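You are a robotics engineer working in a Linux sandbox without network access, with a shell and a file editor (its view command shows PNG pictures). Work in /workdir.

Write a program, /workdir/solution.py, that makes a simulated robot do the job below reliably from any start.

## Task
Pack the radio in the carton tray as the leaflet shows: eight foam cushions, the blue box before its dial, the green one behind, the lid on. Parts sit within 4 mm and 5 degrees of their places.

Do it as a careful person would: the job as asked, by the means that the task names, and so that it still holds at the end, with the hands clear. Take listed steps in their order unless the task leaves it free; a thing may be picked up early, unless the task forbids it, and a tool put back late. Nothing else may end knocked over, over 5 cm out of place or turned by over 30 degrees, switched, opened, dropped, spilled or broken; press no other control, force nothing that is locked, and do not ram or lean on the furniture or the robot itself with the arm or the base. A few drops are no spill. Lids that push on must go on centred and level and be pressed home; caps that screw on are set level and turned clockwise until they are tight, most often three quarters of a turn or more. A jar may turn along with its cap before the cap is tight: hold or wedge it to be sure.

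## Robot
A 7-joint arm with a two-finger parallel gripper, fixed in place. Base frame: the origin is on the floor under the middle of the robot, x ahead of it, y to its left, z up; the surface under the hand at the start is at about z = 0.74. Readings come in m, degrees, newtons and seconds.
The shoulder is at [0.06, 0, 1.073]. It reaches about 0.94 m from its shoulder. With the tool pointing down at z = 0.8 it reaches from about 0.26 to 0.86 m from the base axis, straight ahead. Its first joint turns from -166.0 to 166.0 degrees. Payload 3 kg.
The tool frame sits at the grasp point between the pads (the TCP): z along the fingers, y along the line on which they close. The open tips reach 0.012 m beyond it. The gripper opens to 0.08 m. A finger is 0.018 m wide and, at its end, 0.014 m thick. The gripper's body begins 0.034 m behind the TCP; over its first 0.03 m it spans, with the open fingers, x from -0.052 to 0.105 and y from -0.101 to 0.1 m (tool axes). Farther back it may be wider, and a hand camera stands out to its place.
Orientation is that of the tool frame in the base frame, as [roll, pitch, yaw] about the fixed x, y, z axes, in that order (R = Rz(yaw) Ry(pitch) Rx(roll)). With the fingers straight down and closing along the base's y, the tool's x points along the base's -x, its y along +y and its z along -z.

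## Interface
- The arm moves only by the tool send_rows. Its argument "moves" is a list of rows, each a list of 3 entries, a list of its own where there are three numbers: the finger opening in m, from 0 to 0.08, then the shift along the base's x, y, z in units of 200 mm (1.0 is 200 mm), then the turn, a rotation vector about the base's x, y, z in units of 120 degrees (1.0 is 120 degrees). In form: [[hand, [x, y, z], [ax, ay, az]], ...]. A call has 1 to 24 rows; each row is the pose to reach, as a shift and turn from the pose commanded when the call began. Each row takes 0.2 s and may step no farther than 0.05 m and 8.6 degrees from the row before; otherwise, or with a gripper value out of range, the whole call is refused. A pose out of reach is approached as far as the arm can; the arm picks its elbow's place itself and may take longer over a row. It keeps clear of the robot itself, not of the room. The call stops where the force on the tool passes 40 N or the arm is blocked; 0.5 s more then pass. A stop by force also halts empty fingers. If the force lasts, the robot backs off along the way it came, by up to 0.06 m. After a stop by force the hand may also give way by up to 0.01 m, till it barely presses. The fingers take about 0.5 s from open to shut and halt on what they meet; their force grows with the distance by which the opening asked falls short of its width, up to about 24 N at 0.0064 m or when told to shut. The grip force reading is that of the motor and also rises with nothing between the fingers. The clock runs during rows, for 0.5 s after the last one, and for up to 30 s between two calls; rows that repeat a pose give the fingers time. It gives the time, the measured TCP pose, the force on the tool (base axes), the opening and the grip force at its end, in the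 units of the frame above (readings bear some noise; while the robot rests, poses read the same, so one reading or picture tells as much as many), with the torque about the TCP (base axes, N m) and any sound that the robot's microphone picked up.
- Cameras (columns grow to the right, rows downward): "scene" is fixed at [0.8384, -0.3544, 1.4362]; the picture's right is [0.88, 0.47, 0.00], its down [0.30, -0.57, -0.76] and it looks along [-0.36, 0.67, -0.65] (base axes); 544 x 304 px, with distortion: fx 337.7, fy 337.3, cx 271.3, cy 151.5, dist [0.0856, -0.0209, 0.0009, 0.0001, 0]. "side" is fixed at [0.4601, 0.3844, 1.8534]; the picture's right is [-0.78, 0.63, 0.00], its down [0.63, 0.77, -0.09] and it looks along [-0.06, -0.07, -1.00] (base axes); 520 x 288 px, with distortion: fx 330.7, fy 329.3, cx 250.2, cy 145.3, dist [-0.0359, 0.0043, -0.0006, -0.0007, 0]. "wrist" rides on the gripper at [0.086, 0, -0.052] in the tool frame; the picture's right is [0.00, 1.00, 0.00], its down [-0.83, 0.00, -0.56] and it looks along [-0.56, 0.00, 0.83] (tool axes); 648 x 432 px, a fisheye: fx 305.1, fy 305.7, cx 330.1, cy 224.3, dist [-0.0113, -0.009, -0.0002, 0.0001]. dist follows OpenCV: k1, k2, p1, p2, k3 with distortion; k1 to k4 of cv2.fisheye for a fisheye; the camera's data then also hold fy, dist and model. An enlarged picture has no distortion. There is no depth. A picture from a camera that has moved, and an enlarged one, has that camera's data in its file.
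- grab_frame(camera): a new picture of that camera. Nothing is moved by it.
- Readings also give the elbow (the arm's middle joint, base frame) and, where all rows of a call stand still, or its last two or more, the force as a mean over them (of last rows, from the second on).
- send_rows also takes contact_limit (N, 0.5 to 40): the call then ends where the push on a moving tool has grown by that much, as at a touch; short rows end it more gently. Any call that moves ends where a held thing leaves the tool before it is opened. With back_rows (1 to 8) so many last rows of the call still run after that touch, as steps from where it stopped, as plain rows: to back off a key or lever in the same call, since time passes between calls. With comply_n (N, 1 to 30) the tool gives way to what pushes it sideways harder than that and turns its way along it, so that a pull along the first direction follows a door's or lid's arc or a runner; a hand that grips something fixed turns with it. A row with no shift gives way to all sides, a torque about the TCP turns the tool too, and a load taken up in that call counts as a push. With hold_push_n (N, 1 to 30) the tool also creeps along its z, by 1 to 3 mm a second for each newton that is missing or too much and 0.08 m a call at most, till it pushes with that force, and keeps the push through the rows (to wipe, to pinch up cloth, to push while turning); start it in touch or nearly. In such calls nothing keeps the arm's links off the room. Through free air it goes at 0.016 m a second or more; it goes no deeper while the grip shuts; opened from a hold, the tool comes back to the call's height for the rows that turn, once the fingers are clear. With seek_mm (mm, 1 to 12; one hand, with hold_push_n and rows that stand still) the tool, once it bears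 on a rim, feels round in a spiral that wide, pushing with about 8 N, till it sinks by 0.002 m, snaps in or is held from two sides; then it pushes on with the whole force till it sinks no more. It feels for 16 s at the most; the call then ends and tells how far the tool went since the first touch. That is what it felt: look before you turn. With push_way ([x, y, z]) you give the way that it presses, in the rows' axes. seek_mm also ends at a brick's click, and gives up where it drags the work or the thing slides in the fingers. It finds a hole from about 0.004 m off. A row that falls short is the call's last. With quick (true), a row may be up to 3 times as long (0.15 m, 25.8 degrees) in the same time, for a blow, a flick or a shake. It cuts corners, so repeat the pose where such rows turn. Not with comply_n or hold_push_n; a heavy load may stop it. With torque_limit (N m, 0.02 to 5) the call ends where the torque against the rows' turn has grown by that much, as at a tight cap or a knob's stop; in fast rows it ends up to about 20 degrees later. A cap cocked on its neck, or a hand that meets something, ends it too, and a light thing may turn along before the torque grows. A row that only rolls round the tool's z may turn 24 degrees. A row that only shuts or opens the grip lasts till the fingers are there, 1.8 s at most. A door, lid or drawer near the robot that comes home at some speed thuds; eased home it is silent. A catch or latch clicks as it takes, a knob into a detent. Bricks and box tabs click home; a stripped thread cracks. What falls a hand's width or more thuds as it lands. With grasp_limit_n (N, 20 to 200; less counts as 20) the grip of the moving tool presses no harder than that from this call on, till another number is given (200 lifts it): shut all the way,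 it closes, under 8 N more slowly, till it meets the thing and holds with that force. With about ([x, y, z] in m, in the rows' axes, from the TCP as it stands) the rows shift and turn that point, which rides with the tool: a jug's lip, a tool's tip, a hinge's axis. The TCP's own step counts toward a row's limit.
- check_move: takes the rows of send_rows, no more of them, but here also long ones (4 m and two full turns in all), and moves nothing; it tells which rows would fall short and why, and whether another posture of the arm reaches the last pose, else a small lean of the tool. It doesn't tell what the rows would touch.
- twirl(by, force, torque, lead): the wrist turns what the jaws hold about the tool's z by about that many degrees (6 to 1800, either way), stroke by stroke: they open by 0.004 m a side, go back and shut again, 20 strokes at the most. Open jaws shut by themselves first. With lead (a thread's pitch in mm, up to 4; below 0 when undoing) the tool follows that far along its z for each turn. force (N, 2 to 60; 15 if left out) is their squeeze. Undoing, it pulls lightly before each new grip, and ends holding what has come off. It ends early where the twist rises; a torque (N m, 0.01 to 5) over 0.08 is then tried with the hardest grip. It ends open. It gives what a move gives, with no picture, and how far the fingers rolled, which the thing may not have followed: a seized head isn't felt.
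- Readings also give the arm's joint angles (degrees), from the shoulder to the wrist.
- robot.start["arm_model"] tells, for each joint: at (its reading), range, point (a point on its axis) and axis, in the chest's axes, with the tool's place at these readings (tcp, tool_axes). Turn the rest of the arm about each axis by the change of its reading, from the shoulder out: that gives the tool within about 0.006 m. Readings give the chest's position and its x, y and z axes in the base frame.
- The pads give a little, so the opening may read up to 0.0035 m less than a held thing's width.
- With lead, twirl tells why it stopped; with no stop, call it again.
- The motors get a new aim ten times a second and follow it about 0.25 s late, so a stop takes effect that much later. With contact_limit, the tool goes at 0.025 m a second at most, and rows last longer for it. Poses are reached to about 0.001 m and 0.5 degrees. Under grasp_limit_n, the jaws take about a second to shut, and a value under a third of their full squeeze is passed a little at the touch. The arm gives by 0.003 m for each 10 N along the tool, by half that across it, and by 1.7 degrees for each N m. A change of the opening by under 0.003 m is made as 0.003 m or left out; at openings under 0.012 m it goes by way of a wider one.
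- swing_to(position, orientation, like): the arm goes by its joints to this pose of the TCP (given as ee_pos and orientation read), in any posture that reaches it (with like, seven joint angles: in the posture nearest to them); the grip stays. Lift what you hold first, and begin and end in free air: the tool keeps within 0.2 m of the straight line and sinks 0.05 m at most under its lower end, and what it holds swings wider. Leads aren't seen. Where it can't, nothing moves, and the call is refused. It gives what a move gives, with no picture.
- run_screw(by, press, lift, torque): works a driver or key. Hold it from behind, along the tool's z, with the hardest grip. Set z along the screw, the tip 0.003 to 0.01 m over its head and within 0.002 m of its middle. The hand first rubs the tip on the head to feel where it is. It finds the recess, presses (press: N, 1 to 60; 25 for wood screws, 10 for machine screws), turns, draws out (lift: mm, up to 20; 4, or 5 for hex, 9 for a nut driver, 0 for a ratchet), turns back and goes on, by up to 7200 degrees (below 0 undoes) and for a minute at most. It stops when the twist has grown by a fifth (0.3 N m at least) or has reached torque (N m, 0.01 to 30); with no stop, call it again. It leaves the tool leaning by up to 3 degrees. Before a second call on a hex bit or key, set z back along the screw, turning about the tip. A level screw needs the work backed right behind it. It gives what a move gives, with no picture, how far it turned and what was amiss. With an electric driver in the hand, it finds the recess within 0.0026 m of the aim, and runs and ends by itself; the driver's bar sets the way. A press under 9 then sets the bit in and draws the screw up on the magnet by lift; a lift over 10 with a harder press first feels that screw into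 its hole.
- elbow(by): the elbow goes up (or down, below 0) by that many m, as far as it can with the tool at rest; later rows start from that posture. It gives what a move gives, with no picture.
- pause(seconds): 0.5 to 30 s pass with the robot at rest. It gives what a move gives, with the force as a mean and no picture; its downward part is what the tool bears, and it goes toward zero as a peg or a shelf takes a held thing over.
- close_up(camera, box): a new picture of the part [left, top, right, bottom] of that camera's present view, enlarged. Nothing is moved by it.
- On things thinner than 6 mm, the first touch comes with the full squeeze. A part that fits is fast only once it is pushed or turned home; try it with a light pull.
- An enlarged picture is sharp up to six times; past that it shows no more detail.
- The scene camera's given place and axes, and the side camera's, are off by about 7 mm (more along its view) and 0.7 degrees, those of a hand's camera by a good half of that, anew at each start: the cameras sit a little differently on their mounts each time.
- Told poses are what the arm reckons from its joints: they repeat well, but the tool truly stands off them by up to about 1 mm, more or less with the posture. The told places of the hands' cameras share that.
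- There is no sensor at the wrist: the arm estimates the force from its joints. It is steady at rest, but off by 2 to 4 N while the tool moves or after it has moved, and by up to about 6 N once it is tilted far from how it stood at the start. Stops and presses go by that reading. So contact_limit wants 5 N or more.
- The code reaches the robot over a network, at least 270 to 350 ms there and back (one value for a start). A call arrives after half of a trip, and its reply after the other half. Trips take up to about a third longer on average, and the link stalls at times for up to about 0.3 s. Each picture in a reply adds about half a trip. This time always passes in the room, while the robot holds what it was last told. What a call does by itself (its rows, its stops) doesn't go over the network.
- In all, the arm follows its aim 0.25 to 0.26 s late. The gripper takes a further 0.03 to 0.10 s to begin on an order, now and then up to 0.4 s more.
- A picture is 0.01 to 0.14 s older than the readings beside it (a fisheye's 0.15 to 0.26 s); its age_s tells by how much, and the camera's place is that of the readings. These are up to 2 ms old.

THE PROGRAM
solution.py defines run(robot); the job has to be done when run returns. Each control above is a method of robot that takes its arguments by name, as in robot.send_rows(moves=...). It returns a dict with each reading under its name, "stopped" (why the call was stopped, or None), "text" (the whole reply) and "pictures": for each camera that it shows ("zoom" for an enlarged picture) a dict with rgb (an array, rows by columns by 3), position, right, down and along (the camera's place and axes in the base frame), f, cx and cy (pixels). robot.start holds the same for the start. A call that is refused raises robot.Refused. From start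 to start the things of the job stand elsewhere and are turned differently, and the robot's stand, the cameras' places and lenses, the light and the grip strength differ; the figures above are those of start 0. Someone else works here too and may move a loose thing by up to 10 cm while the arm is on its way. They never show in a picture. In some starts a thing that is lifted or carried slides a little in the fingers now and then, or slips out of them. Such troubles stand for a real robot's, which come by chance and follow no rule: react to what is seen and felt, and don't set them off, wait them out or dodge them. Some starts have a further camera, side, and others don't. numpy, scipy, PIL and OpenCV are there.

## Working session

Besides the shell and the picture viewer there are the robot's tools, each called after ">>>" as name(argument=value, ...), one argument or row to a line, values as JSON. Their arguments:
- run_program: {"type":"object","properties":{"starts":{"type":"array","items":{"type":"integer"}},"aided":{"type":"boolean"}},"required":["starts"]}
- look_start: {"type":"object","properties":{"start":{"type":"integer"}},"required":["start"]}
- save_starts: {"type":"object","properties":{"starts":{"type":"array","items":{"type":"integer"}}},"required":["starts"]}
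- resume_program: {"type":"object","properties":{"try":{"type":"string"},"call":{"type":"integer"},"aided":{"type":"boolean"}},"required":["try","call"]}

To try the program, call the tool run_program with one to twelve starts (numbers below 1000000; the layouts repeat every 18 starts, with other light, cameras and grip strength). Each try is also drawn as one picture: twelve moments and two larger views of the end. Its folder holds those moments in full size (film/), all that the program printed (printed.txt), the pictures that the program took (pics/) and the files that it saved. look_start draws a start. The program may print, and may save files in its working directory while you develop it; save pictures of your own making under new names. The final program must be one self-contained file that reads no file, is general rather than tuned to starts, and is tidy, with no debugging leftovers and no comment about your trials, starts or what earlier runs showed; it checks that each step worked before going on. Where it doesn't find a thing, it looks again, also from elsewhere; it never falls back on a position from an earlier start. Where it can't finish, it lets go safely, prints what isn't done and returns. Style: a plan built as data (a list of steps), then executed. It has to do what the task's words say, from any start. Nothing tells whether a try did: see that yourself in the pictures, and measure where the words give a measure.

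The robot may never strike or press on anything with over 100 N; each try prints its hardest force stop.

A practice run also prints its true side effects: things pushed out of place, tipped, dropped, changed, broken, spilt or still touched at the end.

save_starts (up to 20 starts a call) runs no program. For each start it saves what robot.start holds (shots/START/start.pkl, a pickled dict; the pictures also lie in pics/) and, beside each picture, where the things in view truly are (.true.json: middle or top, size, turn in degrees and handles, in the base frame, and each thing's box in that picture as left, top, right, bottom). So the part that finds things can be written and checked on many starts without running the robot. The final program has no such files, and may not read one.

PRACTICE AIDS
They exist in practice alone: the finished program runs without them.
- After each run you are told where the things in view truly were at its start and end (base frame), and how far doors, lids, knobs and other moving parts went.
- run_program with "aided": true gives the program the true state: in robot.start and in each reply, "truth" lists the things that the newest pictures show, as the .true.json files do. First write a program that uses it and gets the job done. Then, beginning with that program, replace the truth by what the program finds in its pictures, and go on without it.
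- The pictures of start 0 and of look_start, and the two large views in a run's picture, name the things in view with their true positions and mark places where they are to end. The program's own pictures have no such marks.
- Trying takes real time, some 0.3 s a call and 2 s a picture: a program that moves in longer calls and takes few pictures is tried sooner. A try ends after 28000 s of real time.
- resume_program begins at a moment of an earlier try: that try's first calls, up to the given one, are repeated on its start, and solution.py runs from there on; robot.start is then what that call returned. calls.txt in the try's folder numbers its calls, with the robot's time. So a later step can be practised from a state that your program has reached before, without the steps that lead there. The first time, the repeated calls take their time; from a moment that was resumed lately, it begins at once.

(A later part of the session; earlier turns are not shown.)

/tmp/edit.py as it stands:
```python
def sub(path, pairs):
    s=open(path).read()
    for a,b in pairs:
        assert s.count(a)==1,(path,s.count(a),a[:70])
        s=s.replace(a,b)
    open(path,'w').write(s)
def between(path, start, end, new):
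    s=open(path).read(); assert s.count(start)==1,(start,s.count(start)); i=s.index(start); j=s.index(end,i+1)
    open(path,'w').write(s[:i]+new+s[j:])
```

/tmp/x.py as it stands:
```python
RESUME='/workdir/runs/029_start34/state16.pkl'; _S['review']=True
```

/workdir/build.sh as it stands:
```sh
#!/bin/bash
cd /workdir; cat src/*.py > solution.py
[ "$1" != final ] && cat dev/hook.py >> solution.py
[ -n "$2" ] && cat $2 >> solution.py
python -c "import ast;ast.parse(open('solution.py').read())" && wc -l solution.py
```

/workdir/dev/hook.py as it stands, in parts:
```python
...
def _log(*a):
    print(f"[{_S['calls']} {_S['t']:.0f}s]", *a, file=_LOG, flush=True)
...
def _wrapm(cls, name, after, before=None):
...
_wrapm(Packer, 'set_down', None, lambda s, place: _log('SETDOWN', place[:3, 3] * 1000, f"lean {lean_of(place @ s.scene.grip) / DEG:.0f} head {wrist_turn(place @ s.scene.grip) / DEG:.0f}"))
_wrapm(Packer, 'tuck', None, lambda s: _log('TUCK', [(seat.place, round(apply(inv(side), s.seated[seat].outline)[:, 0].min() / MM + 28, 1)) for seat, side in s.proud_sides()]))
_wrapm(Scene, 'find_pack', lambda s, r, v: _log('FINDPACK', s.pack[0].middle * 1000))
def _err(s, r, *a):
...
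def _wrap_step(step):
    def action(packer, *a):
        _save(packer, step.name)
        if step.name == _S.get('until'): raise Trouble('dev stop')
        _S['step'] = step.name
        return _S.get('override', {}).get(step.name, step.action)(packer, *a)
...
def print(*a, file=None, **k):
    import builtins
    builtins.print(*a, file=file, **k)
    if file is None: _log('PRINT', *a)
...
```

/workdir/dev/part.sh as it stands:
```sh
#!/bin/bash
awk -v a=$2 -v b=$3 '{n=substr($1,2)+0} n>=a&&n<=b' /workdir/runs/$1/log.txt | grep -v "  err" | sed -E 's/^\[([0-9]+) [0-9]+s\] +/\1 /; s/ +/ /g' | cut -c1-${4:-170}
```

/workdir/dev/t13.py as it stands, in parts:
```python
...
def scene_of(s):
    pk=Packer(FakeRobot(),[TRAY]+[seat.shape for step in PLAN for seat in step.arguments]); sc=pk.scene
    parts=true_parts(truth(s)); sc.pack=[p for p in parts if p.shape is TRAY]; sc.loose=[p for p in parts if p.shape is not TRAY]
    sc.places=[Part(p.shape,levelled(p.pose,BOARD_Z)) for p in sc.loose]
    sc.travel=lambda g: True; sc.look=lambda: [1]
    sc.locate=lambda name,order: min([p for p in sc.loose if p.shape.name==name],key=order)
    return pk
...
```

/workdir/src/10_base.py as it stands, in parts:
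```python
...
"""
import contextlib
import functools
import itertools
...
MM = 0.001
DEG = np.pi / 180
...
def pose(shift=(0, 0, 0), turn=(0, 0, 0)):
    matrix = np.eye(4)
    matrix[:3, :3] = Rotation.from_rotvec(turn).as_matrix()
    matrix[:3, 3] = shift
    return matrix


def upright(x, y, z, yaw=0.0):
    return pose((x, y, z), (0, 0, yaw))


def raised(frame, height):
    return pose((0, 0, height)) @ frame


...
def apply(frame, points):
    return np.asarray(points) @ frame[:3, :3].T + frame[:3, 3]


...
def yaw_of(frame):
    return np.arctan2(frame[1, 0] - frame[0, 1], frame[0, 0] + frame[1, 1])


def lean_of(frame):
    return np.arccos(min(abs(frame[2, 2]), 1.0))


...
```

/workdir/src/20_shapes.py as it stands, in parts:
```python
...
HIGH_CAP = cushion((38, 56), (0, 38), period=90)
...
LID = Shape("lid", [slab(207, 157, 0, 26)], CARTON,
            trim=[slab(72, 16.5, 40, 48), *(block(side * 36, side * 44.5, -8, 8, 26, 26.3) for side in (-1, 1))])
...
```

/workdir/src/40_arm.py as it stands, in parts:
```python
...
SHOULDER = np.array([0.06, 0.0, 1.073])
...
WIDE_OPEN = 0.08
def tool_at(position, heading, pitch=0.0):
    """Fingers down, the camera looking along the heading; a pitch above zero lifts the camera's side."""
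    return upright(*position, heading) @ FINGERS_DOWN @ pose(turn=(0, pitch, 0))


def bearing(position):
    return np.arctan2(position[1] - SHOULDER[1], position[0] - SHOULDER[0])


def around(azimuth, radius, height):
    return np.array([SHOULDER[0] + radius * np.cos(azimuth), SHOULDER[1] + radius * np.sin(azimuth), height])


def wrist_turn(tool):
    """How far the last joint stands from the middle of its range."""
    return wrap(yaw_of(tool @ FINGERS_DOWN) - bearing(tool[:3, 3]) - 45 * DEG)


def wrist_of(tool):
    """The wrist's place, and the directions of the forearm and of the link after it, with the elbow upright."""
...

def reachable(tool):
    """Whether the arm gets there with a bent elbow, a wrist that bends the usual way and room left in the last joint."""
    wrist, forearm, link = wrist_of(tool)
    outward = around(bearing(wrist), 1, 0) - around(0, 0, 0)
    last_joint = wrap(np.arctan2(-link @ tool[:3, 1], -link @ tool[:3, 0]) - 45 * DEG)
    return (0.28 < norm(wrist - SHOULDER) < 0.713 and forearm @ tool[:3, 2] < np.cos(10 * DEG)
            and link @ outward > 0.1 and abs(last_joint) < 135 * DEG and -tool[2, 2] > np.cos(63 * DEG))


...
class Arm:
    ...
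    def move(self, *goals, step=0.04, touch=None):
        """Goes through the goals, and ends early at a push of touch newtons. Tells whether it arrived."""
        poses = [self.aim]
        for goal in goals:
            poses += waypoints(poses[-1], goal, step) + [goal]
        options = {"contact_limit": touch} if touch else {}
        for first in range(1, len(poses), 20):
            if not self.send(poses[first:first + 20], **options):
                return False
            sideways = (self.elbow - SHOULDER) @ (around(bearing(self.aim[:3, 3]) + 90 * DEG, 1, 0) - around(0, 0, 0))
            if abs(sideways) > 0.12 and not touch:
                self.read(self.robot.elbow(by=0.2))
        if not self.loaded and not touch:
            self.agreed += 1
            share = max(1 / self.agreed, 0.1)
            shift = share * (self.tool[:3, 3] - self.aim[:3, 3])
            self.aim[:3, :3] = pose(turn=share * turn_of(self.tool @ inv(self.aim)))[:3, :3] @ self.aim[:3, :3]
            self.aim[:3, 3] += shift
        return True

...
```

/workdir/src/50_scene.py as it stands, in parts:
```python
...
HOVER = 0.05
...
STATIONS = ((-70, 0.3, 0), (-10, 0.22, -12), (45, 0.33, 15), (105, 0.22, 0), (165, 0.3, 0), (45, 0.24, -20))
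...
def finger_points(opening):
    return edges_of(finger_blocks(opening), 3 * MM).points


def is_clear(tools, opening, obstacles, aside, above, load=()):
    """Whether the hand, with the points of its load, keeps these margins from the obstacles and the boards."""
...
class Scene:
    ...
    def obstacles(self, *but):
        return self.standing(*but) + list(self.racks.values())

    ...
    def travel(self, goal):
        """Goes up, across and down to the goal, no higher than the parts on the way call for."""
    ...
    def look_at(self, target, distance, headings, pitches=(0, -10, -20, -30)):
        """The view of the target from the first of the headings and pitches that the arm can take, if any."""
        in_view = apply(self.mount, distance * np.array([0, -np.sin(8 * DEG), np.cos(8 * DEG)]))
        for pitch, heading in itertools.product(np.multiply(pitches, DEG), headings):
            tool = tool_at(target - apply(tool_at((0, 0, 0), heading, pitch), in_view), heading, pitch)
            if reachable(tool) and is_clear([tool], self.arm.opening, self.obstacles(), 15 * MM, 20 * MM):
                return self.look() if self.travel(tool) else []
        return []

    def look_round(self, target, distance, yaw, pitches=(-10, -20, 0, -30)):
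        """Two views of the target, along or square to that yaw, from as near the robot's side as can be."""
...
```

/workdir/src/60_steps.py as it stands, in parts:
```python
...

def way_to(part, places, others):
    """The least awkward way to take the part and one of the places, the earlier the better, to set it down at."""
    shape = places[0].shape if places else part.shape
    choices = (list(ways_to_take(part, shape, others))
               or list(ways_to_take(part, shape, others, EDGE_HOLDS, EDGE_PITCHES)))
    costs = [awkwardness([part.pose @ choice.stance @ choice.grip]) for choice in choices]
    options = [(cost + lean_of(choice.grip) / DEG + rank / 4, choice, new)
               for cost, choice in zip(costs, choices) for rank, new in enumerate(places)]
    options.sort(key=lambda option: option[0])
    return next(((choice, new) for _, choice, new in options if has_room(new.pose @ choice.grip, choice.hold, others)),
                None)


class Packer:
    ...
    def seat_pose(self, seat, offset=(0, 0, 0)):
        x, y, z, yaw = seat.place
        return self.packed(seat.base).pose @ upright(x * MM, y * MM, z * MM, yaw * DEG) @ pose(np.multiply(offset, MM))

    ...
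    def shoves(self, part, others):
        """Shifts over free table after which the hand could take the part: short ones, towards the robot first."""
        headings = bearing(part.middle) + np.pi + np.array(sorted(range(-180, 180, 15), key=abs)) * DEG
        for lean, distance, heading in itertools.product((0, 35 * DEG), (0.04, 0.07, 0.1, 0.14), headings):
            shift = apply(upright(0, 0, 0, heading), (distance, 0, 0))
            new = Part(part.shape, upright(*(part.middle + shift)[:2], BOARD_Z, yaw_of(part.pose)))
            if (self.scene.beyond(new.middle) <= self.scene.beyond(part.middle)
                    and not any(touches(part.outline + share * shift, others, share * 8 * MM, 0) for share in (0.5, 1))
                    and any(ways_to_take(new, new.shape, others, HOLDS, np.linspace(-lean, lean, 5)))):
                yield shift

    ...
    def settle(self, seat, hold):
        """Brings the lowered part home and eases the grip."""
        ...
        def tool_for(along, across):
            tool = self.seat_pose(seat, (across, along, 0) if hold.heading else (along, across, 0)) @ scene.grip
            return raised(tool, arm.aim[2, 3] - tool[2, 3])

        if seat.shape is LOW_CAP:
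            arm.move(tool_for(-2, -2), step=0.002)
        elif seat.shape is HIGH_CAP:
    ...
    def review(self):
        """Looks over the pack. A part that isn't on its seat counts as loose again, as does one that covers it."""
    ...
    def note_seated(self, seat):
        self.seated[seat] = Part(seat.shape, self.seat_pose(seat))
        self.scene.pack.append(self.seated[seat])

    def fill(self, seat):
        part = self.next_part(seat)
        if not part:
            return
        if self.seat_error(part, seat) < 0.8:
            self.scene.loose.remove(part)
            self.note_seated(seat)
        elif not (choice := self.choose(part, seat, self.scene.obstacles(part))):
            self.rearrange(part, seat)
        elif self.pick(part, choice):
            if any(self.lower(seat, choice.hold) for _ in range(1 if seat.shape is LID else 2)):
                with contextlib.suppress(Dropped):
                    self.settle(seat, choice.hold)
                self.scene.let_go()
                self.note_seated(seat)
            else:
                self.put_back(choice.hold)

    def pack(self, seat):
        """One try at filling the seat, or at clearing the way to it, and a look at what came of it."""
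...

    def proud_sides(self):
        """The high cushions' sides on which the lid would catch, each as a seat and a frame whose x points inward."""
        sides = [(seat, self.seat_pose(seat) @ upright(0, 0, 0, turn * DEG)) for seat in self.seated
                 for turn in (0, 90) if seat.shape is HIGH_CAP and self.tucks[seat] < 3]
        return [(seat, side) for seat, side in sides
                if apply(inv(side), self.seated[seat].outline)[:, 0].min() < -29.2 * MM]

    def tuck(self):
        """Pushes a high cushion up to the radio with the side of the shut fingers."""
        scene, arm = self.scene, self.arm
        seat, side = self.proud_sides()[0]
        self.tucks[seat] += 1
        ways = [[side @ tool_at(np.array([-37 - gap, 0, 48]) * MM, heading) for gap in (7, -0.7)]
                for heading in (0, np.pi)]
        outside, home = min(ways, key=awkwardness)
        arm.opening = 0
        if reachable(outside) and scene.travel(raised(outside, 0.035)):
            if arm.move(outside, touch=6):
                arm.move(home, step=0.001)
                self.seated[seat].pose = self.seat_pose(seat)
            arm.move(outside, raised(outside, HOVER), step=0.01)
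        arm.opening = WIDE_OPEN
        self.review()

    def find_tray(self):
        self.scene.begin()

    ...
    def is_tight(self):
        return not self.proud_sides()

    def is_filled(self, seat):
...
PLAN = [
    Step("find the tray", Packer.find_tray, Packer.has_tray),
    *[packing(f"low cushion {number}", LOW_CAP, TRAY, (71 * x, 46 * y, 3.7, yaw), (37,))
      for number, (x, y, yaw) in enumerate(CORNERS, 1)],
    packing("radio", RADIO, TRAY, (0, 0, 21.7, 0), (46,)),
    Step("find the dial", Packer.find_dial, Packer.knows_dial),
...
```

```bash
cd /workdir; dev/part.sh 031_start44 196 214 150 | grep -vE "blue|fingers"; dev/part.sh 031_start45 305 372 150 | grep -vE "blue|green|fingers|see_group"; dev/part.sh 031_start46 180 215 170 | grep -vE "blue|fingers|see_group"
```

```text
196 lower True [-0.1 0.6 -0.5][ 0.1 -0.1 -0. ] [1.3 0.8 1.5]
203 v60+61 see_group trayx8 0.74/1169 moved [-0.3 0.1 0. ][-0.1 -0.1 0.1] vs [ 0.1 -0.3 -0.2] yaw 0.6 tilt 0.2/0
203 v60+61 see_group radiox1 0.75/238 moved [0. 0.2 0.2][-0.1 0. -0.2] vs [-0.1 -0.6 0.1] yaw 0.5 tilt 0.1/0
203 v60+61 is_seated greenx1 0.76/161 moved [4. 1.6 0.3][-0.1 0.1 -0.3] vs [-0.5 -0.5 0. ] yaw 0.4 tilt 0.2/0
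203 SEATED False green (0, 64.5, -18, 180)
204 send_rows JOINTS [104.7, -14.4, -71.2, 162.9, 12.8, -6.1, -37.9] [0.149, -0.0309, 1.3861]
206 send_rows JOINTS [131.0, -41.0, -106.5, 126.7, -13.4, 48.2, -93.6] [0.2671, -0.118, 1.2962]
207 elbow JOINTS [153.4, -19.6, -130.0, 126.4, 19.0, 49.3, -116.6] [0.228, -0.0131, 1.3531]
208 v62+63 is_seated greenx1 0.91/125 moved [4.1 1.8 0.3][-0. 0. -0.3] vs [-0.4 -0.4 -0. ] yaw 0.4 tilt 0.0/0
208 SEATED False green (0, 64.5, -18, 180)
208 STEP 10 green box
209 send_rows JOINTS [131.6, 1.7, -112.3, 114.6, 31.0, 77.3, -116.5] [0.1322, 0.034, 1.3898]
211 send_rows JOINTS [146.1, 15.4, -113.9, 141.3, 33.3, 42.7, -72.7] [0.0591, 0.092, 1.3858]
213 send_rows JOINTS [144.7, 33.8, -122.5, 130.4, 40.3, 69.1, -77.1] [-0.0128, 0.1371, 1.36]
214 elbow JOINTS [162.1, 23.7, -135.5, 131.6, 28.4, 62.4, -68.3] [0.0079, 0.0781, 1.3861]
308 v90+91 is_seated highx1 0.81/229 moved [-0.1 -0.1 0.1][ 0. 0. -0.2] vs [ 1.8 -1.3 -0.2] yaw -4.8 tilt 0.0/90
308 v90+91 is_seated highx1 0.68/209 moved [-0.1 0.3 -0.2][-0.1 0.1 0.2] vs [ 1.1 -1.2 -0.5] yaw -19.1 tilt 0.1/90
308 v90+91 is_seated highx1 0.74/206 moved [-0.5 -0.3 -0.1][-0.1 0.2 -0.2] vs [ 0.9 -0.9 -0.4] yaw -27.8 tilt 0.2/90
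308 STEP 15 high cushion 4
312 elbow JOINTS [79.8, 25.3, -12.6, 108.9, -5.3, 41.8, 65.2] [0.1149, 0.201, 1.324]
313 v92+93 inspect highx1 0.81/299 moved [ 3.7 0.8 -5.7][-0. -0.6 -0. ] vs [ 1.2 -0.7 -0.1] yaw -32.1 tilt 0.7/90
313 v92+93 inspect highx1 0.80/299 moved [-0.2 0. -0.1][ 0. -0.2 0. ] vs [ 1.2 -0.7 -0.2] yaw -32.0 tilt 0.2/90
313 CHOOSE high (-70.1, 45.1, 52, 270) ((0, 2, 41), 'head 33 pitch 0')
316 v94 pick highx1 0.85/116 moved [ 0.6 0.8 -0. ][ 0. 0.2 -0.2] vs [ 1. 0.3 -0.2] yaw -32.2 tilt 0.1/90
323 v95 see_held highx1 0.84/108 moved [-1. -1.1 -0.1][-0.1 -1.1 -0.4] 
325 lower True [0.4 0. 0.4][-0.1 -0.1 0. ] [0.2 1.1 1.1]
336 v96+97 is_seated highx1 0.76/288 moved [-0.1 -1.9 -0.1][-0. -0.1 0.3] vs [ 0.8 -1.4 -0.5] yaw -15.4 tilt 0.1/90
336 v96+97 is_seated highx1 0.62/213 moved [-0.5 -2.4 -0.3][-0.2 0.1 0.1] vs [ 0.7 -0.7 -0.6] yaw -23.1 tilt 0.2/90
336 SEATED False high (70.1, -45.1, 52, 90)
340 elbow JOINTS [70.2, 28.1, -35.0, 108.9, -18.0, 32.2, 72.0] [0.1749, 0.1798, 1.3199]
341 v98+99 is_seated highx1 0.68/184 moved [-0.7 -2.1 0.1][-0.1 0.1 0.5] vs [ 0.6 -1. -0.2] yaw -22.6 tilt 0.2/90
341 SEATED False high (70.1, -45.1, 52, 90)
341 v96+97 is_seated highx1 0.68/208 moved [-1.5 -1.6 -0.3][-0. 0.2 1.6] vs [ 0.3 -1.2 -0.6] yaw -27.1 tilt 0.2/90
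341 v96+97 is_seated highx1 0.76/269 moved [-0.4 -0.1 -0.2][ 0. 0.1 -0.1] vs [ 0.6 -1.6 -0.5] yaw -19.8 tilt 0.1/90
341 STEP 16 high cushion 2
345 v100+101 inspect highx1 0.80/229 moved [-0.7 -2.6 -0.1][-0.5 0. -0. ] vs [ 0.9 -0.8 -0.4] yaw -23.2 tilt 0.5/90
345 v100+101 inspect highx1 0.80/229 moved [0. 0.3 0. ][-0.1 0. 0. ] vs [ 0.8 -0.8 -0.4] yaw -23.2 tilt 0.1/90
345 CHOOSE high (70.1, -45.1, 52, 90) ((0, 2, 41), 'head -22 pitch 0')
347 v102 pick highx1 0.84/88 moved [-0.2 -0.3 0. ][-0.1 -0.1 0.1] vs [ 1.2 -0.8 -0.3] yaw -23.1 tilt 0.2/90
354 v103 see_held highx1 0.74/106 moved [-1.5 -1.2 -0.1][ 0.7 1.4 -0.4] 
356 lower True [ 0.1 -0.3 -0.1][ 0.2 -0.1 -0.1] [0.5 1.3 0.4]
367 v104+105 is_seated highx1 0.78/283 moved [-0. 0.4 0.1][-0. 0.1 0.2] vs [ 1.5 -1. -0.2] yaw 32.0 tilt 0.1/90
367 v104+105 is_seated highx1 0.70/209 moved [-0.2 0. -0.1][-0.1 0.2 -0.7] vs [ 0.9 -0.9 -0.4] yaw -32.6 tilt 0.2/90
367 v104+105 is_seated highx1 0.78/238 moved [ 0.3 0.1 -0. ][0.1 0.1 0.2] vs [ 1. -0.9 -0.3] yaw 44.6 tilt 0.1/90
367 v104+105 is_seated highx1 0.68/208 moved [-0.1 -1.8 -0.2][-0.1 0.1 -0.5] vs [ 0.8 -1. -0.5] yaw 43.0 tilt 0.2/90
367 STEP 17 tuck in the cushions
182 v55+56 inspect greenx1 0.76/258 moved [-6.6 -0.3 3.1][ 0.1 0. -0.4] vs [ 0.4 -0.3 -0.1] yaw -0.2 tilt 0.1/0
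182 v55+56 inspect greenx1 0.76/258 moved [-0. -0. -0.][ 0. -0. 0.] vs [ 0.4 -0.3 -0.1] yaw -0.2 tilt 0.1/0
182 CHOOSE green (0, 64.5, -18, 180) ((0, 0, 97), 'head 2 pitch 0')
184 v57 pick greenx1 0.90/89 moved [ 0.4 0.3 -0.1][-0. -0. 0.3] vs [ 0.5 0.2 -0.2] yaw 0.0 tilt 0.1/0
189 STOP row 5: the held thing left the tool [817.7 7.9 974.8] F [-0.4, -0.1, -1.4] w 0.0
197 v58+59+60 search_round greenx1 0.00/93 moved [0.6 6.7 4.9][ 3.1 0.5 10.6] vs [-163.9 360.7 -2.5] yaw -38.7 tilt 3.1/0
197 v58+59+60 adopt greenx1 0.76/337 moved [-1. 1.6 1.8][ 0.1 0.2 -0.5] vs [ 0.7 -0.3 -0.8] yaw -0.6 tilt 0.1/0
197 discover 6 [('high', [370, 524, 772], 0), ('green', [824, -25, 810], 0)] missing {}
197 NEAR [818. 8. 926.] [('green ', [823, -25, 811], 0)]
201 STEP 10 green box
206 v63+64 inspect greenx1 0.75/258 moved [0.7 0. 1. ][-0. -0.2 0.1] vs [1. 0.1 0.1] yaw -0.5 tilt 0.1/0
206 v63+64 inspect greenx1 0.75/258 moved [-0.1 -0. -0. ][ 0. -0. 0.] vs [1. 0.1 0.1] yaw -0.5 tilt 0.0/0
206 CHOOSE green (0, 64.5, -18, 180) ((0, 0, 97), 'head 1 pitch 0')
208 v65 pick greenx1 0.91/89 moved [ 0.5 0.2 -0.2][-0.1 -0. -0.1] vs [ 1.1 0.5 -0. ] yaw -0.6 tilt 0.1/0
215 v66 see_held greenx1 0.92/72 moved [0. 0. 0.][-0.2 0.1 0.7] 
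```

```bash
cd /workdir; sed -n '200,222p' runs/031_start44/calls.txt | cut -c1-200; dev/part.sh 031_start44 214 240 150 | grep -E "JOINTS|STEP|CHOOSE"; grep -c "send_rows JOINTS" runs/03[1]*/log.txt runs/029*/log.txt | grep -v ":0"
```

```text
200 448.0 s send_rows
201 448.4 s grab_frame
202 453.2 s send_rows
203 453.7 s grab_frame
204 459.1 s send_rows
205 459.4 s grab_frame
206 464.3 s send_rows
207 466.0 s elbow
208 466.3 s grab_frame
209 468.7 s send_rows
210 474.1 s swing_to
211 478.3 s send_rows
212 478.6 s grab_frame
213 480.6 s send_rows
214 482.1 s elbow
215 487.0 s swing_to
216 490.5 s send_rows
217 490.8 s grab_frame
218 496.4 s send_rows
219 498.0 s send_rows
220 498.3 s grab_frame
221 499.8 s send_rows
222 501.8 s send_rows
214 elbow JOINTS [162.1, 23.7, -135.5, 131.6, 28.4, 62.4, -68.3] [0.0079, 0.0781, 1.3861]
217 CHOOSE green (0, 64.5, -18, 180) ((0, 0, 111), 'head 42 pitch 0')
239 STEP 11 high cushion 1
runs/031_start39/log.txt:1
runs/031_start41/log.txt:2
runs/031_start42/log.txt:1
runs/031_start44/log.txt:5
runs/031_start45/log.txt:1
runs/031_start48/log.txt:3
```

```bash
cd /workdir; cat > /tmp/e6.py <<'E'
import sys; sys.path.insert(0,'/tmp')
from edit import *
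sub('src/10_base.py',[("import contextlib\n","")])
sub('src/40_arm.py',[('''def reachable(tool):
    """Whether the arm gets there with a bent elbow, a wrist that bends the usual way and room left in the last joint."""
''','''def reachable(tool, nearest=0.28):
    """Whether the arm gets there with a bent elbow, the wrist bent the usual way and room left in the last joint."""
'''),("(0.28 < norm(wrist - SHOULDER) < 0.713","(nearest < norm(wrist - SHOULDER) < 0.713"),
('''    outward = around(bearing(wrist), 1, 0) - around(0, 0, 0)
''',''),("link @ outward > 0.1","link @ towards(bearing(wrist)) > 0.1"),
('''def around(azimuth, radius, height):
    return np.array([SHOULDER[0] + radius * np.cos(azimuth), SHOULDER[1] + radius * np.sin(azimuth), height])
''','''def towards(azimuth):
    return np.array([np.cos(azimuth), np.sin(azimuth), 0])


def around(azimuth, radius, height):
    return np.r_[SHOULDER[:2], height] + radius * towards(azimuth)
'''),
('''            sideways = (self.elbow - SHOULDER) @ (around(bearing(self.aim[:3, 3]) + 90 * DEG, 1, 0) - around(0, 0, 0))
''','''            sideways = (self.elbow - SHOULDER) @ towards(bearing(self.aim[:3, 3]) + 90 * DEG)
''')])
sub('src/50_scene.py',[("if reachable(tool) and is_clear([tool], self.arm.opening","if reachable(tool, 0.34) and is_clear([tool], self.arm.opening")])
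p='src/60_steps.py'
sub(p,[('''                with contextlib.suppress(Dropped):
                    self.settle(seat, choice.hold)
''','''                self.settle(seat, choice.hold)
'''),
('''            return raised(tool, arm.aim[2, 3] - tool[2, 3])

''','''            return raised(tool, arm.aim[2, 3] - tool[2, 3])

        arm.loaded = False
'''),
("shift = apply(upright(0, 0, 0, heading), (distance, 0, 0))","shift = distance * towards(heading)"),
('''def way_to(part''','''def ways_to_tuck(side, others):
    """Pairs of poses with the shut fingers beside a high cushion's side and at it, where the x of side points inward."""
    for lean, heading in itertools.product((0, 10 * DEG, 20 * DEG), (0, np.pi)):
        tool = side @ tool_at((0, 0, 48 * MM), heading)
        tool[:3, :3] = pose(turn=lean * towards(bearing(side[:3, 3]) - 90 * DEG))[:3, :3] @ tool[:3, :3]
        points = apply(inv(side) @ tool, finger_points(0))
        front = points[points[:, 2] < HIGH_CAP.size[2], 0].max()
        outside, home = [pose(-(front + 28 * MM + gap) * side[:3, 0]) @ tool for gap in (8 * MM, -1.2 * MM)]
        if reachable(raised(outside, HOVER)) and reachable(outside) and is_clear([outside], 0, others, 2 * MM, 2 * MM):
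            yield outside, home


def way_to(part''')])
between(p,'    def proud_sides(self):','    def find_tray(self)','''    def proud_sides(self):
        """The high cushions' sides on which the lid would catch, each with its seat."""
        sides = [(seat, self.seat_pose(seat) @ upright(0, 0, 0, turn * DEG)) for seat in self.seated
                 for turn in (0, 90) if seat.shape is HIGH_CAP and self.tucks[seat] < 3]
        return [(seat, side) for seat, side in sides
                if apply(inv(side), self.seated[seat].outline)[:, 0].min() < -29.5 * MM]

    def tuck(self):
        """Pushes a high cushion up to the radio with the side of the shut fingers."""
        scene, arm = self.scene, self.arm
        seat, side = self.proud_sides()[0]
        self.tucks[seat] += 1
        outside, home = min(ways_to_tuck(side, scene.obstacles()), key=awkwardness, default=(None, None))
        if outside is None:
            return
        arm.opening = 0
        if scene.travel(raised(outside, 0.035)):
            if arm.move(outside, touch=6):
                arm.move(home, step=0.001)
                self.seated[seat].pose = self.seat_pose(seat)
            arm.move(outside, raised(outside, HOVER), step=0.01)
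        arm.opening = WIDE_OPEN
        self.review()

''')
sub(p,[('''        return not self.proud_sides()
''','''        return self.scene.pack[-1].shape is LID or not self.proud_sides()
''')])
sub('dev/hook.py',[("_wrapm(Packer, 'tuck', None, lambda s: _log('TUCK', [(seat.place, round(apply(inv(side), s.seated[seat].outline)[:, 0].min() / MM + 28, 1)) for seat, side in s.proud_sides()]))\n",""),
("        if step.name == _S.get('until')","        if 'tuck' in step.name: _log('TUCK', [(seat.place[3], round(apply(inv(side), packer.seated[seat].outline)[:, 0].min() / MM + 28, 1)) for seat, side in packer.proud_sides()])\n        if step.name == _S.get('until')")])
E
python /tmp/e6.py; cat > dev/t16.py <<'E'
from t13 import *
for s in range(18):
    pk=scene_of(s); sc=pk.scene; sc.loose=[p for p in sc.loose if p.shape is LID]
    tray=sc.pack[0]; out=['st%d'%len([v for turn,d,p in STATIONS for v in sc.look_at(tray.middle,d,[bearing(tray.middle)+turn*DEG],[p])])]
    for step in PLAN[:-1]:
        if step.arguments: pk.note_seated(step.arguments[0])
    for seat in pk.seated:
        if seat.shape is HIGH_CAP:
            for turn in (0,90):
                w=min(ways_to_tuck(pk.seat_pose(seat)@upright(0,0,0,turn*DEG),sc.obstacles()),key=awkwardness,default=None)
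                out.append('X' if w is None else str(round(lean_of(w[0])/DEG)))
    pk.note_seated(PLAN[-1].arguments[0]); sc.loose=[]
    L=[]; sc.travel=lambda g: L.append(g) or True
    middle=np.mean([p.middle for p in sc.pack],axis=0)
    sc.look_round(middle,0.28,yaw_of(tray.pose)+45*DEG,(-30,-20,0,-30))
    print(s,*out,'lid review',[(round(lean_of(t)/DEG),round(wrist_turn(t)/DEG+45),round(norm(wrist_of(t)[0]-SHOULDER),2),round(np.arccos(wrist_of(t)[1]@t[:3,2])/DEG)) for t in L])
E
cd dev; python t16.py; timeout 250 python -u t13.py | grep -E "X|\(|st[0-5]"
```

```text
0 st6 0 0 0 0 0 0 0 0 lid review [(20, -3, np.float64(0.34), 18), (30, 101, np.float64(0.55), 66)]
1 st6 0 0 0 0 0 0 0 0 lid review [(30, -29, np.float64(0.35), 15), (30, 79, np.float64(0.5), 52)]
2 st6 0 0 0 0 10 10 0 0 lid review [(30, -21, np.float64(0.42), 12), (30, 84, np.float64(0.6), 61)]
3 st6 0 0 0 0 0 0 0 10 lid review [(30, -33, np.float64(0.4), 19), (30, 74, np.float64(0.52), 50)]
4 st6 0 0 0 0 0 10 10 0 lid review [(30, 56, np.float64(0.51), 39), (30, -51, np.float64(0.5), 35)]
5 st6 0 0 0 0 0 0 0 0 lid review [(30, -39, np.float64(0.35), 22), (30, 92, np.float64(0.53), 60)]
6 st6 0 0 0 0 0 0 0 0 lid review [(0, 5, np.float64(0.44), 51), (30, 108, np.float64(0.54), 68)]
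7 st6 0 0 0 10 10 0 0 0 lid review [(30, 47, np.float64(0.45), 30), (30, -39, np.float64(0.43), 24)]
8 st6 0 0 0 0 0 0 0 0 lid review [(30, 51, np.float64(0.37), 30), (20, -58, np.float64(0.42), 38)]
9 st6 0 0 0 0 0 0 0 0 lid review [(30, -33, np.float64(0.39), 19), (30, 75, np.float64(0.51), 50)]
10 st6 0 0 0 0 0 0 0 0 lid review [(30, 35, np.float64(0.38), 20), (30, 109, np.float64(0.63), 77)]
11 st6 0 0 0 0 0 0 0 0 lid review [(30, 40, np.float64(0.37), 23), (20, -67, np.float64(0.47), 44)]
12 st6 0 0 0 0 0 0 0 0 lid review [(30, 61, np.float64(0.37), 37), (20, -49, np.float64(0.36), 33)]
13 st6 0 0 0 0 0 0 0 0 lid review [(20, -26, np.float64(0.37), 24), (30, 81, np.float64(0.49), 52)]
14 st6 0 0 0 0 0 0 0 0 lid review [(30, 57, np.float64(0.43), 36), (30, -29, np.float64(0.35), 15)]
15 st6 0 0 0 0 0 0 0 0 lid review [(30, -34, np.float64(0.4), 20), (30, 73, np.float64(0.51), 49)]
16 st6 0 0 0 0 0 10 0 0 lid review [(30, -41, np.float64(0.45), 26), (30, 66, np.float64(0.53), 45)]
17 st6 0 0 0 0 0 10 0 0 lid review [(30, -38, np.float64(0.42), 23), (30, 91, np.float64(0.59), 64)]
5 12 tray r=0.60 st6 lo0 lo(v12)0 lo0 lo0 ra0 bl0 gr0 hi0 hi0 hi0 hi0 li0
7 12 tray r=0.68 st6 lo0 lo0 lo0 lo0 ra0 bl5 gr15 hi0 hi0 hi0 hi0 liX
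9 12 tray r=0.65 st6 lo0 lo0 lo0 lo0 ra0 bl0 gr10 hi0 hi0 hi0 hi0 liX
16 12 tray r=0.70 st6 lo0 lo0 lo0 lo0 ra0 bl0 gr10 hi10 hi0 hi0 hi0 liX
```

```bash
cd /workdir; sed -i 's/if reachable(tool, 0.34)/if reachable(tool, 0.31)/' src/50_scene.py; rm -rf src_v3; cp -r src src_v3; echo "_S['meddle']=_dropper(dict(low=0.25,radio=0.2,blue=0.3,green=0.3,high=0.2,lid=0.3))" > /tmp/x.py; ./build.sh dev /tmp/x.py
```

```text
1588 solution.py
```

>>> run_program(
  starts=[49,50,51,52,53,54,55,56],
  aided=true,
)

```text
start 49: the program ran to its end; ended at 1 s after 2 calls; force stops 0; side effects: none; picture: runs/032_start49/film.png
truly, at the start (base frame, m): shallow carton tray middle [0.537, 0.369, 0.757], turned 61.0 degrees; foam cushion cap middle [0.102, 0.6, 0.777], turned -43.0 degrees; foam cushion cap middle [0.17, 0.538, 0.777], turned 47.0 degrees; foam cushion cap middle [0.237, 0.475, 0.777], turned 137.0 degrees; foam cushion cap middle [0.305, 0.548, 0.777], turned -133.0 degrees; foam cushion cap middle [0.238, 0.611, 0.777], turned 179.0 degrees; foam cushion cap middle [0.17, 0.674, 0.777], turned -87.0 degrees; foam cushion cap middle [0.306, 0.684, 0.777], turned 5.0 degrees; foam cushion cap middle [0.373, 0.622, 0.777], turned 91.0 degrees; red table radio middle [0.593, 0.109, 0.802], turned 125.0 degrees; blue lead box middle [0.695, 0.009, 0.811], turned 44.0 degrees; green aerial box middle [0.725, -0.023, 0.811], turned 44.0 degrees; carton lid with a handle middle [0.769, 0.191, 0.773], turned -46.0 degrees; board for foam cushions middle [0.251, 0.626, 0.744], turned -43.0 degrees
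truly, at the end (base frame, m): shallow carton tray middle [0.537, 0.369, 0.757], turned 61.0 degrees; foam cushion cap middle [0.102, 0.6, 0.777], turned -43.0 degrees; foam cushion cap middle [0.17, 0.538, 0.777], turned 47.0 degrees; foam cushion cap middle [0.237, 0.475, 0.777], turned 137.0 degrees; foam cushion cap middle [0.305, 0.548, 0.777], turned -133.0 degrees; foam cushion cap middle [0.238, 0.611, 0.777], turned 179.0 degrees; foam cushion cap middle [0.17, 0.674, 0.777], turned -87.0 degrees; foam cushion cap middle [0.306, 0.684, 0.777], turned 5.0 degrees; foam cushion cap middle [0.373, 0.622, 0.777], turned 91.0 degrees; red table radio middle [0.593, 0.109, 0.802], turned 125.0 degrees; blue lead box middle [0.695, 0.009, 0.811], turned 44.0 degrees; green aerial box middle [0.725, -0.023, 0.811], turned 44.0 degrees; carton lid with a handle middle [0.769, 0.191, 0.773], turned -46.0 degrees; board for foam cushions middle [0.251, 0.626, 0.744], turned -43.0 degrees
.check(packer, *step.arguments)]:
                                                ~~~~~~~~~~^^^^^^^^^^^^^^^^^^^^^^^^^
  File "solution.py", line 1382, in is_tight
    return self.scene.pack[-1].shape is LID or not self.proud_sides()
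           ~~~~~~~~~~~~~~~^^^^
IndexError: list index out of range

start 50: the program ran to its end; ended at 1 s after 2 calls; force stops 0; side effects: none; picture: runs/032_start50/film.png
truly, at the start (base frame, m): shallow carton tray middle [0.512, 0.435, 0.757], turned 136.0 degrees; foam cushion cap middle [0.089, 0.585, 0.777], turned -38.0 degrees; foam cushion cap middle [0.161, 0.528, 0.777], turned 52.0 degrees; foam cushion cap middle [0.234, 0.472, 0.777], turned 142.0 degrees; foam cushion cap middle [0.296, 0.55, 0.777], turned -128.0 degrees; foam cushion cap middle [0.223, 0.607, 0.777], turned -176.0 degrees; foam cushion cap middle [0.15, 0.664, 0.777], turned -82.0 degrees; foam cushion cap middle [0.284, 0.686, 0.777], turned 10.0 degrees; foam cushion cap middle [0.357, 0.629, 0.777], turned 96.0 degrees; red table radio middle [0.571, 0.156, 0.802], turned -50.0 degrees; blue lead box middle [0.647, 0.065, 0.811], turned 40.0 degrees; green aerial box middle [0.676, 0.032, 0.811], turned 40.0 degrees; carton lid with a handle middle [0.734, 0.243, 0.773], turned -50.0 degrees; board for the radio middle [0.683, 0.187, 0.755], turned -50.0 degrees
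truly, at the end (base frame, m): shallow carton tray middle [0.512, 0.435, 0.757], turned 136.0 degrees; foam cushion cap middle [0.089, 0.585, 0.777], turned -38.0 degrees; foam cushion cap middle [0.161, 0.528, 0.777], turned 52.0 degrees; foam cushion cap middle [0.234, 0.472, 0.777], turned 142.0 degrees; foam cushion cap middle [0.296, 0.55, 0.777], turned -128.0 degrees; foam cushion cap middle [0.223, 0.607, 0.777], turned -176.0 degrees; foam cushion cap middle [0.15, 0.664, 0.777], turned -82.0 degrees; foam cushion cap middle [0.284, 0.686, 0.777], turned 10.0 degrees; foam cushion cap middle [0.357, 0.629, 0.777], turned 96.0 degrees; red table radio middle [0.571, 0.156, 0.802], turned -50.0 degrees; blue lead box middle [0.647, 0.065, 0.811], turned 40.0 degrees; green aerial box middle [0.676, 0.032, 0.811], turned 40.0 degrees; carton lid with a handle middle [0.734, 0.243, 0.773], turned -50.0 degrees; board for the radio middle [0.683, 0.187, 0.755], turned -50.0 degrees
.check(packer, *step.arguments)]:
                                                ~~~~~~~~~~^^^^^^^^^^^^^^^^^^^^^^^^^
  File "solution.py", line 1382, in is_tight
    return self.scene.pack[-1].shape is LID or not self.proud_sides()
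           ~~~~~~~~~~~~~~~^^^^
IndexError: list index out of range

start 51: the program ran to its end; ended at 1 s after 2 calls; force stops 0; side effects: none; picture: runs/032_start51/film.png
truly, at the start (base frame, m): shallow carton tray middle [0.718, 0.01, 0.757], turned -72.0 degrees; foam cushion cap middle [0.599, 0.414, 0.777], turned -89.0 degrees; foam cushion cap middle [0.601, 0.322, 0.777], turned 1.0 degrees; foam cushion cap middle [0.602, 0.23, 0.777], turned 91.0 degrees; foam cushion cap middle [0.702, 0.231, 0.777], turned -179.0 degrees; foam cushion cap middle [0.701, 0.323, 0.777], turned 133.0 degrees; foam cushion cap middle [0.699, 0.415, 0.777], turned -133.0 degrees; foam cushion cap middle [0.801, 0.325, 0.777], turned -41.0 degrees; foam cushion cap middle [0.802, 0.233, 0.777], turned 45.0 degrees; red table radio middle [0.613, -0.24, 0.802], turned 66.0 degrees; blue lead box middle [0.607, -0.414, 0.811], turned -2.0 degrees; green aerial box middle [0.605, -0.458, 0.811], turned -2.0 degrees; carton lid with a handle middle [0.789, -0.34, 0.773], turned -92.0 degrees; board for the radio middle [0.714, -0.348, 0.755], turned -92.0 degrees
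truly, at the end (base frame, m): shallow carton tray middle [0.718, 0.01, 0.757], turned -72.0 degrees; foam cushion cap middle [0.599, 0.414, 0.777], turned -89.0 degrees; foam cushion cap middle [0.601, 0.322, 0.777], turned 1.0 degrees; foam cushion cap middle [0.602, 0.23, 0.777], turned 91.0 degrees; foam cushion cap middle [0.702, 0.231, 0.777], turned -179.0 degrees; foam cushion cap middle [0.701, 0.323, 0.777], turned 133.0 degrees; foam cushion cap middle [0.699, 0.415, 0.777], turned -133.0 degrees; foam cushion cap middle [0.801, 0.325, 0.777], turned -41.0 degrees; foam cushion cap middle [0.802, 0.233, 0.777], turned 45.0 degrees; red table radio middle [0.613, -0.24, 0.802], turned 66.0 degrees; blue lead box middle [0.607, -0.414, 0.811], turned -2.0 degrees; green aerial box middle [0.605, -0.458, 0.811], turned -2.0 degrees; carton lid with a handle middle [0.789, -0.34, 0.773], turned -92.0 degrees; board for the radio middle [0.714, -0.348, 0.755], turned -92.0 degrees
.check(packer, *step.arguments)]:
                                                ~~~~~~~~~~^^^^^^^^^^^^^^^^^^^^^^^^^
  File "solution.py", line 1382, in is_tight
    return self.scene.pack[-1].shape is LID or not self.proud_sides()
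           ~~~~~~~~~~~~~~~^^^^
IndexError: list index out of range

start 52: the program ran to its end; ended at 1 s after 2 calls; force stops 0; side effects: none; picture: runs/032_start52/film.png
truly, at the start (base frame, m): shallow carton tray middle [0.633, 0.4, 0.757], turned -44.0 degrees; foam cushion cap middle [0.286, 0.572, 0.777], turned -51.0 degrees; foam cushion cap middle [0.344, 0.5, 0.777], turned 39.0 degrees; foam cushion cap middle [0.402, 0.429, 0.777], turned 129.0 degrees; foam cushion cap middle [0.479, 0.492, 0.777], turned -141.0 degrees; foam cushion cap middle [0.421, 0.564, 0.777], turned 171.0 degrees; foam cushion cap middle [0.363, 0.635, 0.777], turned -95.0 degrees; foam cushion cap middle [0.499, 0.627, 0.777], turned -3.0 degrees; foam cushion cap middle [0.557, 0.555, 0.777], turned 83.0 degrees; red table radio middle [0.706, 0.138, 0.802], turned -28.0 degrees; blue lead box middle [0.827, 0.042, 0.811], turned 45.0 degrees; green aerial box middle [0.858, 0.011, 0.811], turned 45.0 degrees; carton lid with a handle middle [0.898, 0.226, 0.773], turned -45.0 degrees
truly, at the end (base frame, m): shallow carton tray middle [0.633, 0.4, 0.757], turned -44.0 degrees; foam cushion cap middle [0.286, 0.572, 0.777], turned -51.0 degrees; foam cushion cap middle [0.344, 0.5, 0.777], turned 39.0 degrees; foam cushion cap middle [0.402, 0.429, 0.777], turned 129.0 degrees; foam cushion cap middle [0.479, 0.492, 0.777], turned -141.0 degrees; foam cushion cap middle [0.421, 0.564, 0.777], turned 171.0 degrees; foam cushion cap middle [0.363, 0.635, 0.777], turned -95.0 degrees; foam cushion cap middle [0.499, 0.627, 0.777], turned -3.0 degrees; foam cushion cap middle [0.557, 0.555, 0.777], turned 83.0 degrees; red table radio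 middle [0.706, 0.138, 0.802], turned -28.0 degrees; blue lead box middle [0.827, 0.042, 0.811], turned 45.0 degrees; green aerial box middle [0.858, 0.011, 0.811], turned 45.0 degrees; carton lid with a handle middle [0.898, 0.226, 0.773], turned -45.0 degrees
.check(packer, *step.arguments)]:
                                                ~~~~~~~~~~^^^^^^^^^^^^^^^^^^^^^^^^^
  File "solution.py", line 1382, in is_tight
    return self.scene.pack[-1].shape is LID or not self.proud_sides()
           ~~~~~~~~~~~~~~~^^^^
IndexError: list index out of range

start 53: the program ran to its end; ended at 1 s after 2 calls; force stops 0; side effects: none; picture: runs/032_start53/film.png
truly, at the start (base frame, m): shallow carton tray middle [0.521, 0.489, 0.757], turned -9.0 degrees; foam cushion cap middle [0.106, 0.692, 0.777], turned -53.0 degrees; foam cushion cap middle [0.161, 0.618, 0.777], turned 37.0 degrees; foam cushion cap middle [0.216, 0.545, 0.777], turned 127.0 degrees; foam cushion cap middle [0.296, 0.605, 0.777], turned -143.0 degrees; foam cushion cap middle [0.241, 0.678, 0.777], turned 169.0 degrees; foam cushion cap middle [0.186, 0.752, 0.777], turned -97.0 degrees; foam cushion cap middle [0.321, 0.739, 0.777], turned -5.0 degrees; foam cushion cap middle [0.376, 0.665, 0.777], turned 81.0 degrees; red table radio middle [0.588, 0.209, 0.802], turned -53.0 degrees; blue lead box middle [0.659, 0.114, 0.811], turned 37.0 degrees; green aerial box middle [0.685, 0.079, 0.811], turned 37.0 degrees; carton lid with a handle middle [0.755, 0.285, 0.773], turned -53.0 degrees
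truly, at the end (base frame, m): shallow carton tray middle [0.521, 0.489, 0.757], turned -9.0 degrees; foam cushion cap middle [0.106, 0.692, 0.777], turned -53.0 degrees; foam cushion cap middle [0.161, 0.618, 0.777], turned 37.0 degrees; foam cushion cap middle [0.216, 0.545, 0.777], turned 127.0 degrees; foam cushion cap middle [0.296, 0.605, 0.777], turned -143.0 degrees; foam cushion cap middle [0.241, 0.678, 0.777], turned 169.0 degrees; foam cushion cap middle [0.186, 0.752, 0.777], turned -97.0 degrees; foam cushion cap middle [0.321, 0.739, 0.777], turned -5.0 degrees; foam cushion cap middle [0.376, 0.665, 0.777], turned 81.0 degrees; red table radio middle [0.588, 0.209, 0.802], turned -53.0 degrees; blue lead box middle [0.659, 0.114, 0.811], turned 37.0 degrees; green aerial box middle [0.685, 0.079, 0.811], turned 37.0 degrees; carton lid with a handle middle [0.755, 0.285, 0.773], turned -53.0 degrees
.check(packer, *step.arguments)]:
                                                ~~~~~~~~~~^^^^^^^^^^^^^^^^^^^^^^^^^
  File "solution.py", line 1382, in is_tight
    return self.scene.pack[-1].shape is LID or not self.proud_sides()
           ~~~~~~~~~~~~~~~^^^^
IndexError: list index out of range

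start 54: the program ran to its end; ended at 1 s after 2 calls; force stops 0; side effects: none; picture: runs/032_start54/film.png
truly, at the start (base frame, m): shallow carton tray middle [0.51, 0.381, 0.757], turned 83.0 degrees; foam cushion cap middle [0.125, 0.545, 0.777], turned -43.0 degrees; foam cushion cap middle [0.192, 0.483, 0.777], turned 47.0 degrees; foam cushion cap middle [0.26, 0.421, 0.777], turned 137.0 degrees; foam cushion cap middle [0.328, 0.494, 0.777], turned -133.0 degrees; foam cushion cap middle [0.26, 0.556, 0.777], turned 179.0 degrees; foam cushion cap middle [0.193, 0.619, 0.777], turned -87.0 degrees; foam cushion cap middle [0.328, 0.63, 0.777], turned 5.0 degrees; foam cushion cap middle [0.396, 0.567, 0.777], turned 91.0 degrees; red table radio middle [0.565, 0.143, 0.802], turned 37.0 degrees; blue lead box middle [0.682, 0.042, 0.811], turned 44.0 degrees; green aerial box middle [0.712, 0.01, 0.811], turned 44.0 degrees; carton lid with a handle middle [0.757, 0.224, 0.773], turned -46.0 degrees; board for foam cushions middle [0.274, 0.571, 0.744], turned -43.0 degrees; leaflet for the packed radio middle [0.694, 0.586, 0.873], turned -46.0 degrees
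truly, at the end (base frame, m): shallow carton tray middle [0.51, 0.381, 0.757], turned 83.0 degrees; foam cushion cap middle [0.125, 0.545, 0.777], turned -43.0 degrees; foam cushion cap middle [0.192, 0.483, 0.777], turned 47.0 degrees; foam cushion cap middle [0.26, 0.421, 0.777], turned 137.0 degrees; foam cushion cap middle [0.328, 0.494, 0.777], turned -133.0 degrees; foam cushion cap middle [0.26, 0.556, 0.777], turned 179.0 degrees; foam cushion cap middle [0.193, 0.619, 0.777], turned -87.0 degrees; foam cushion cap middle [0.328, 0.63, 0.777], turned 5.0 degrees; foam cushion cap middle [0.396, 0.567, 0.777], turned 91.0 degrees; red table radio middle [0.565, 0.143, 0.802], turned 37.0 degrees; blue lead box middle [0.682, 0.042, 0.811], turned 44.0 degrees; green aerial box middle [0.712, 0.01, 0.811], turned 44.0 degrees; carton lid with a handle middle [0.757, 0.224, 0.773], turned -46.0 degrees; board for foam cushions middle [0.274, 0.571, 0.744], turned -43.0 degrees; leaflet for the packed radio middle [0.694, 0.586, 0.873], turned -46.0 degrees
.check(packer, *step.arguments)]:
                                                ~~~~~~~~~~^^^^^^^^^^^^^^^^^^^^^^^^^
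  File "solution.py", line 1382, in is_tight
    return self.scene.pack[-1].shape is LID or not self.proud_sides()
           ~~~~~~~~~~~~~~~^^^^
IndexError: list index out of range

start 55: the program ran to its end; ended at 1 s after 2 calls; force stops 0; side effects: none; picture: runs/032_start55/film.png
truly, at the start (base frame, m): shallow carton tray middle [0.516, 0.423, 0.757], turned -25.0 degrees; foam cushion cap middle [0.172, 0.629, 0.777], turned -44.0 degrees; foam cushion cap middle [0.238, 0.565, 0.777], turned 46.0 degrees; foam cushion cap middle [0.305, 0.501, 0.777], turned 136.0 degrees; foam cushion cap middle [0.374, 0.573, 0.777], turned -134.0 degrees; foam cushion cap middle [0.308, 0.637, 0.777], turned 178.0 degrees; foam cushion cap middle [0.241, 0.701, 0.777], turned -88.0 degrees; foam cushion cap middle [0.377, 0.709, 0.777], turned 4.0 degrees; foam cushion cap middle [0.443, 0.645, 0.777], turned 90.0 degrees; red table radio middle [0.623, 0.172, 0.802], turned -7.0 degrees; blue lead box middle [0.715, 0.074, 0.811], turned 40.0 degrees; green aerial box middle [0.743, 0.041, 0.811], turned 40.0 degrees; carton lid with a handle middle [0.802, 0.251, 0.773], turned -50.0 degrees
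truly, at the end (base frame, m): shallow carton tray middle [0.516, 0.423, 0.757], turned -25.0 degrees; foam cushion cap middle [0.172, 0.629, 0.777], turned -44.0 degrees; foam cushion cap middle [0.238, 0.565, 0.777], turned 46.0 degrees; foam cushion cap middle [0.305, 0.501, 0.777], turned 136.0 degrees; foam cushion cap middle [0.374, 0.573, 0.777], turned -134.0 degrees; foam cushion cap middle [0.308, 0.637, 0.777], turned 178.0 degrees; foam cushion cap middle [0.241, 0.701, 0.777], turned -88.0 degrees; foam cushion cap middle [0.377, 0.709, 0.777], turned 4.0 degrees; foam cushion cap middle [0.443, 0.645, 0.777], turned 90.0 degrees; red table radio middle [0.623, 0.172, 0.802], turned -7.0 degrees; blue lead box middle [0.715, 0.074, 0.811], turned 40.0 degrees; green aerial box middle [0.743, 0.041, 0.811], turned 40.0 degrees; carton lid with a handle middle [0.802, 0.251, 0.773], turned -50.0 degrees
.check(packer, *step.arguments)]:
                                                ~~~~~~~~~~^^^^^^^^^^^^^^^^^^^^^^^^^
  File "solution.py", line 1382, in is_tight
    return self.scene.pack[-1].shape is LID or not self.proud_sides()
           ~~~~~~~~~~~~~~~^^^^
IndexError: list index out of range

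start 56: the program ran to its end; ended at 1 s after 2 calls; force stops 0; side effects: none; picture: runs/032_start56/film.png
truly, at the start (base frame, m): shallow carton tray middle [0.655, 0.389, 0.757], turned -29.0 degrees; foam cushion cap middle [0.236, 0.566, 0.777], turned -48.0 degrees; foam cushion cap middle [0.298, 0.498, 0.777], turned 42.0 degrees; foam cushion cap middle [0.36, 0.43, 0.777], turned 132.0 degrees; foam cushion cap middle [0.434, 0.497, 0.777], turned -138.0 degrees; foam cushion cap middle [0.372, 0.565, 0.777], turned 174.0 degrees; foam cushion cap middle [0.31, 0.633, 0.777], turned -92.0 degrees; foam cushion cap middle [0.445, 0.633, 0.777], turned 0.0 degrees; foam cushion cap middle [0.507, 0.565, 0.777], turned 87.0 degrees; red table radio middle [0.693, 0.085, 0.802], turned -11.0 degrees; blue lead box middle [0.794, -0.016, 0.811], turned 43.0 degrees; green aerial box middle [0.824, -0.049, 0.811], turned 43.0 degrees; carton lid with a handle middle [0.873, 0.164, 0.773], turned -47.0 degrees; board for foam cushions middle [0.386, 0.579, 0.744], turned -48.0 degrees
truly, at the end (base frame, m): shallow carton tray middle [0.655, 0.389, 0.757], turned -29.0 degrees; foam cushion cap middle [0.236, 0.566, 0.777], turned -48.0 degrees; foam cushion cap middle [0.298, 0.498, 0.777], turned 42.0 degrees; foam cushion cap middle [0.36, 0.43, 0.777], turned 132.0 degrees; foam cushion cap middle [0.434, 0.497, 0.777], turned -138.0 degrees; foam cushion cap middle [0.372, 0.565, 0.777], turned 174.0 degrees; foam cushion cap middle [0.31, 0.633, 0.777], turned -92.0 degrees; foam cushion cap middle [0.445, 0.633, 0.777], turned 0.0 degrees; foam cushion cap middle [0.507, 0.565, 0.777], turned 87.0 degrees; red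 table radio middle [0.693, 0.085, 0.802], turned -11.0 degrees; blue lead box middle [0.794, -0.016, 0.811], turned 43.0 degrees; green aerial box middle [0.824, -0.049, 0.811], turned 43.0 degrees; carton lid with a handle middle [0.873, 0.164, 0.773], turned -47.0 degrees; board for foam cushions middle [0.386, 0.579, 0.744], turned -48.0 degrees
.check(packer, *step.arguments)]:
                                                ~~~~~~~~~~^^^^^^^^^^^^^^^^^^^^^^^^^
  File "solution.py", line 1382, in is_tight
    return self.scene.pack[-1].shape is LID or not self.proud_sides()
           ~~~~~~~~~~~~~~~^^^^
IndexError: list index out of range
```

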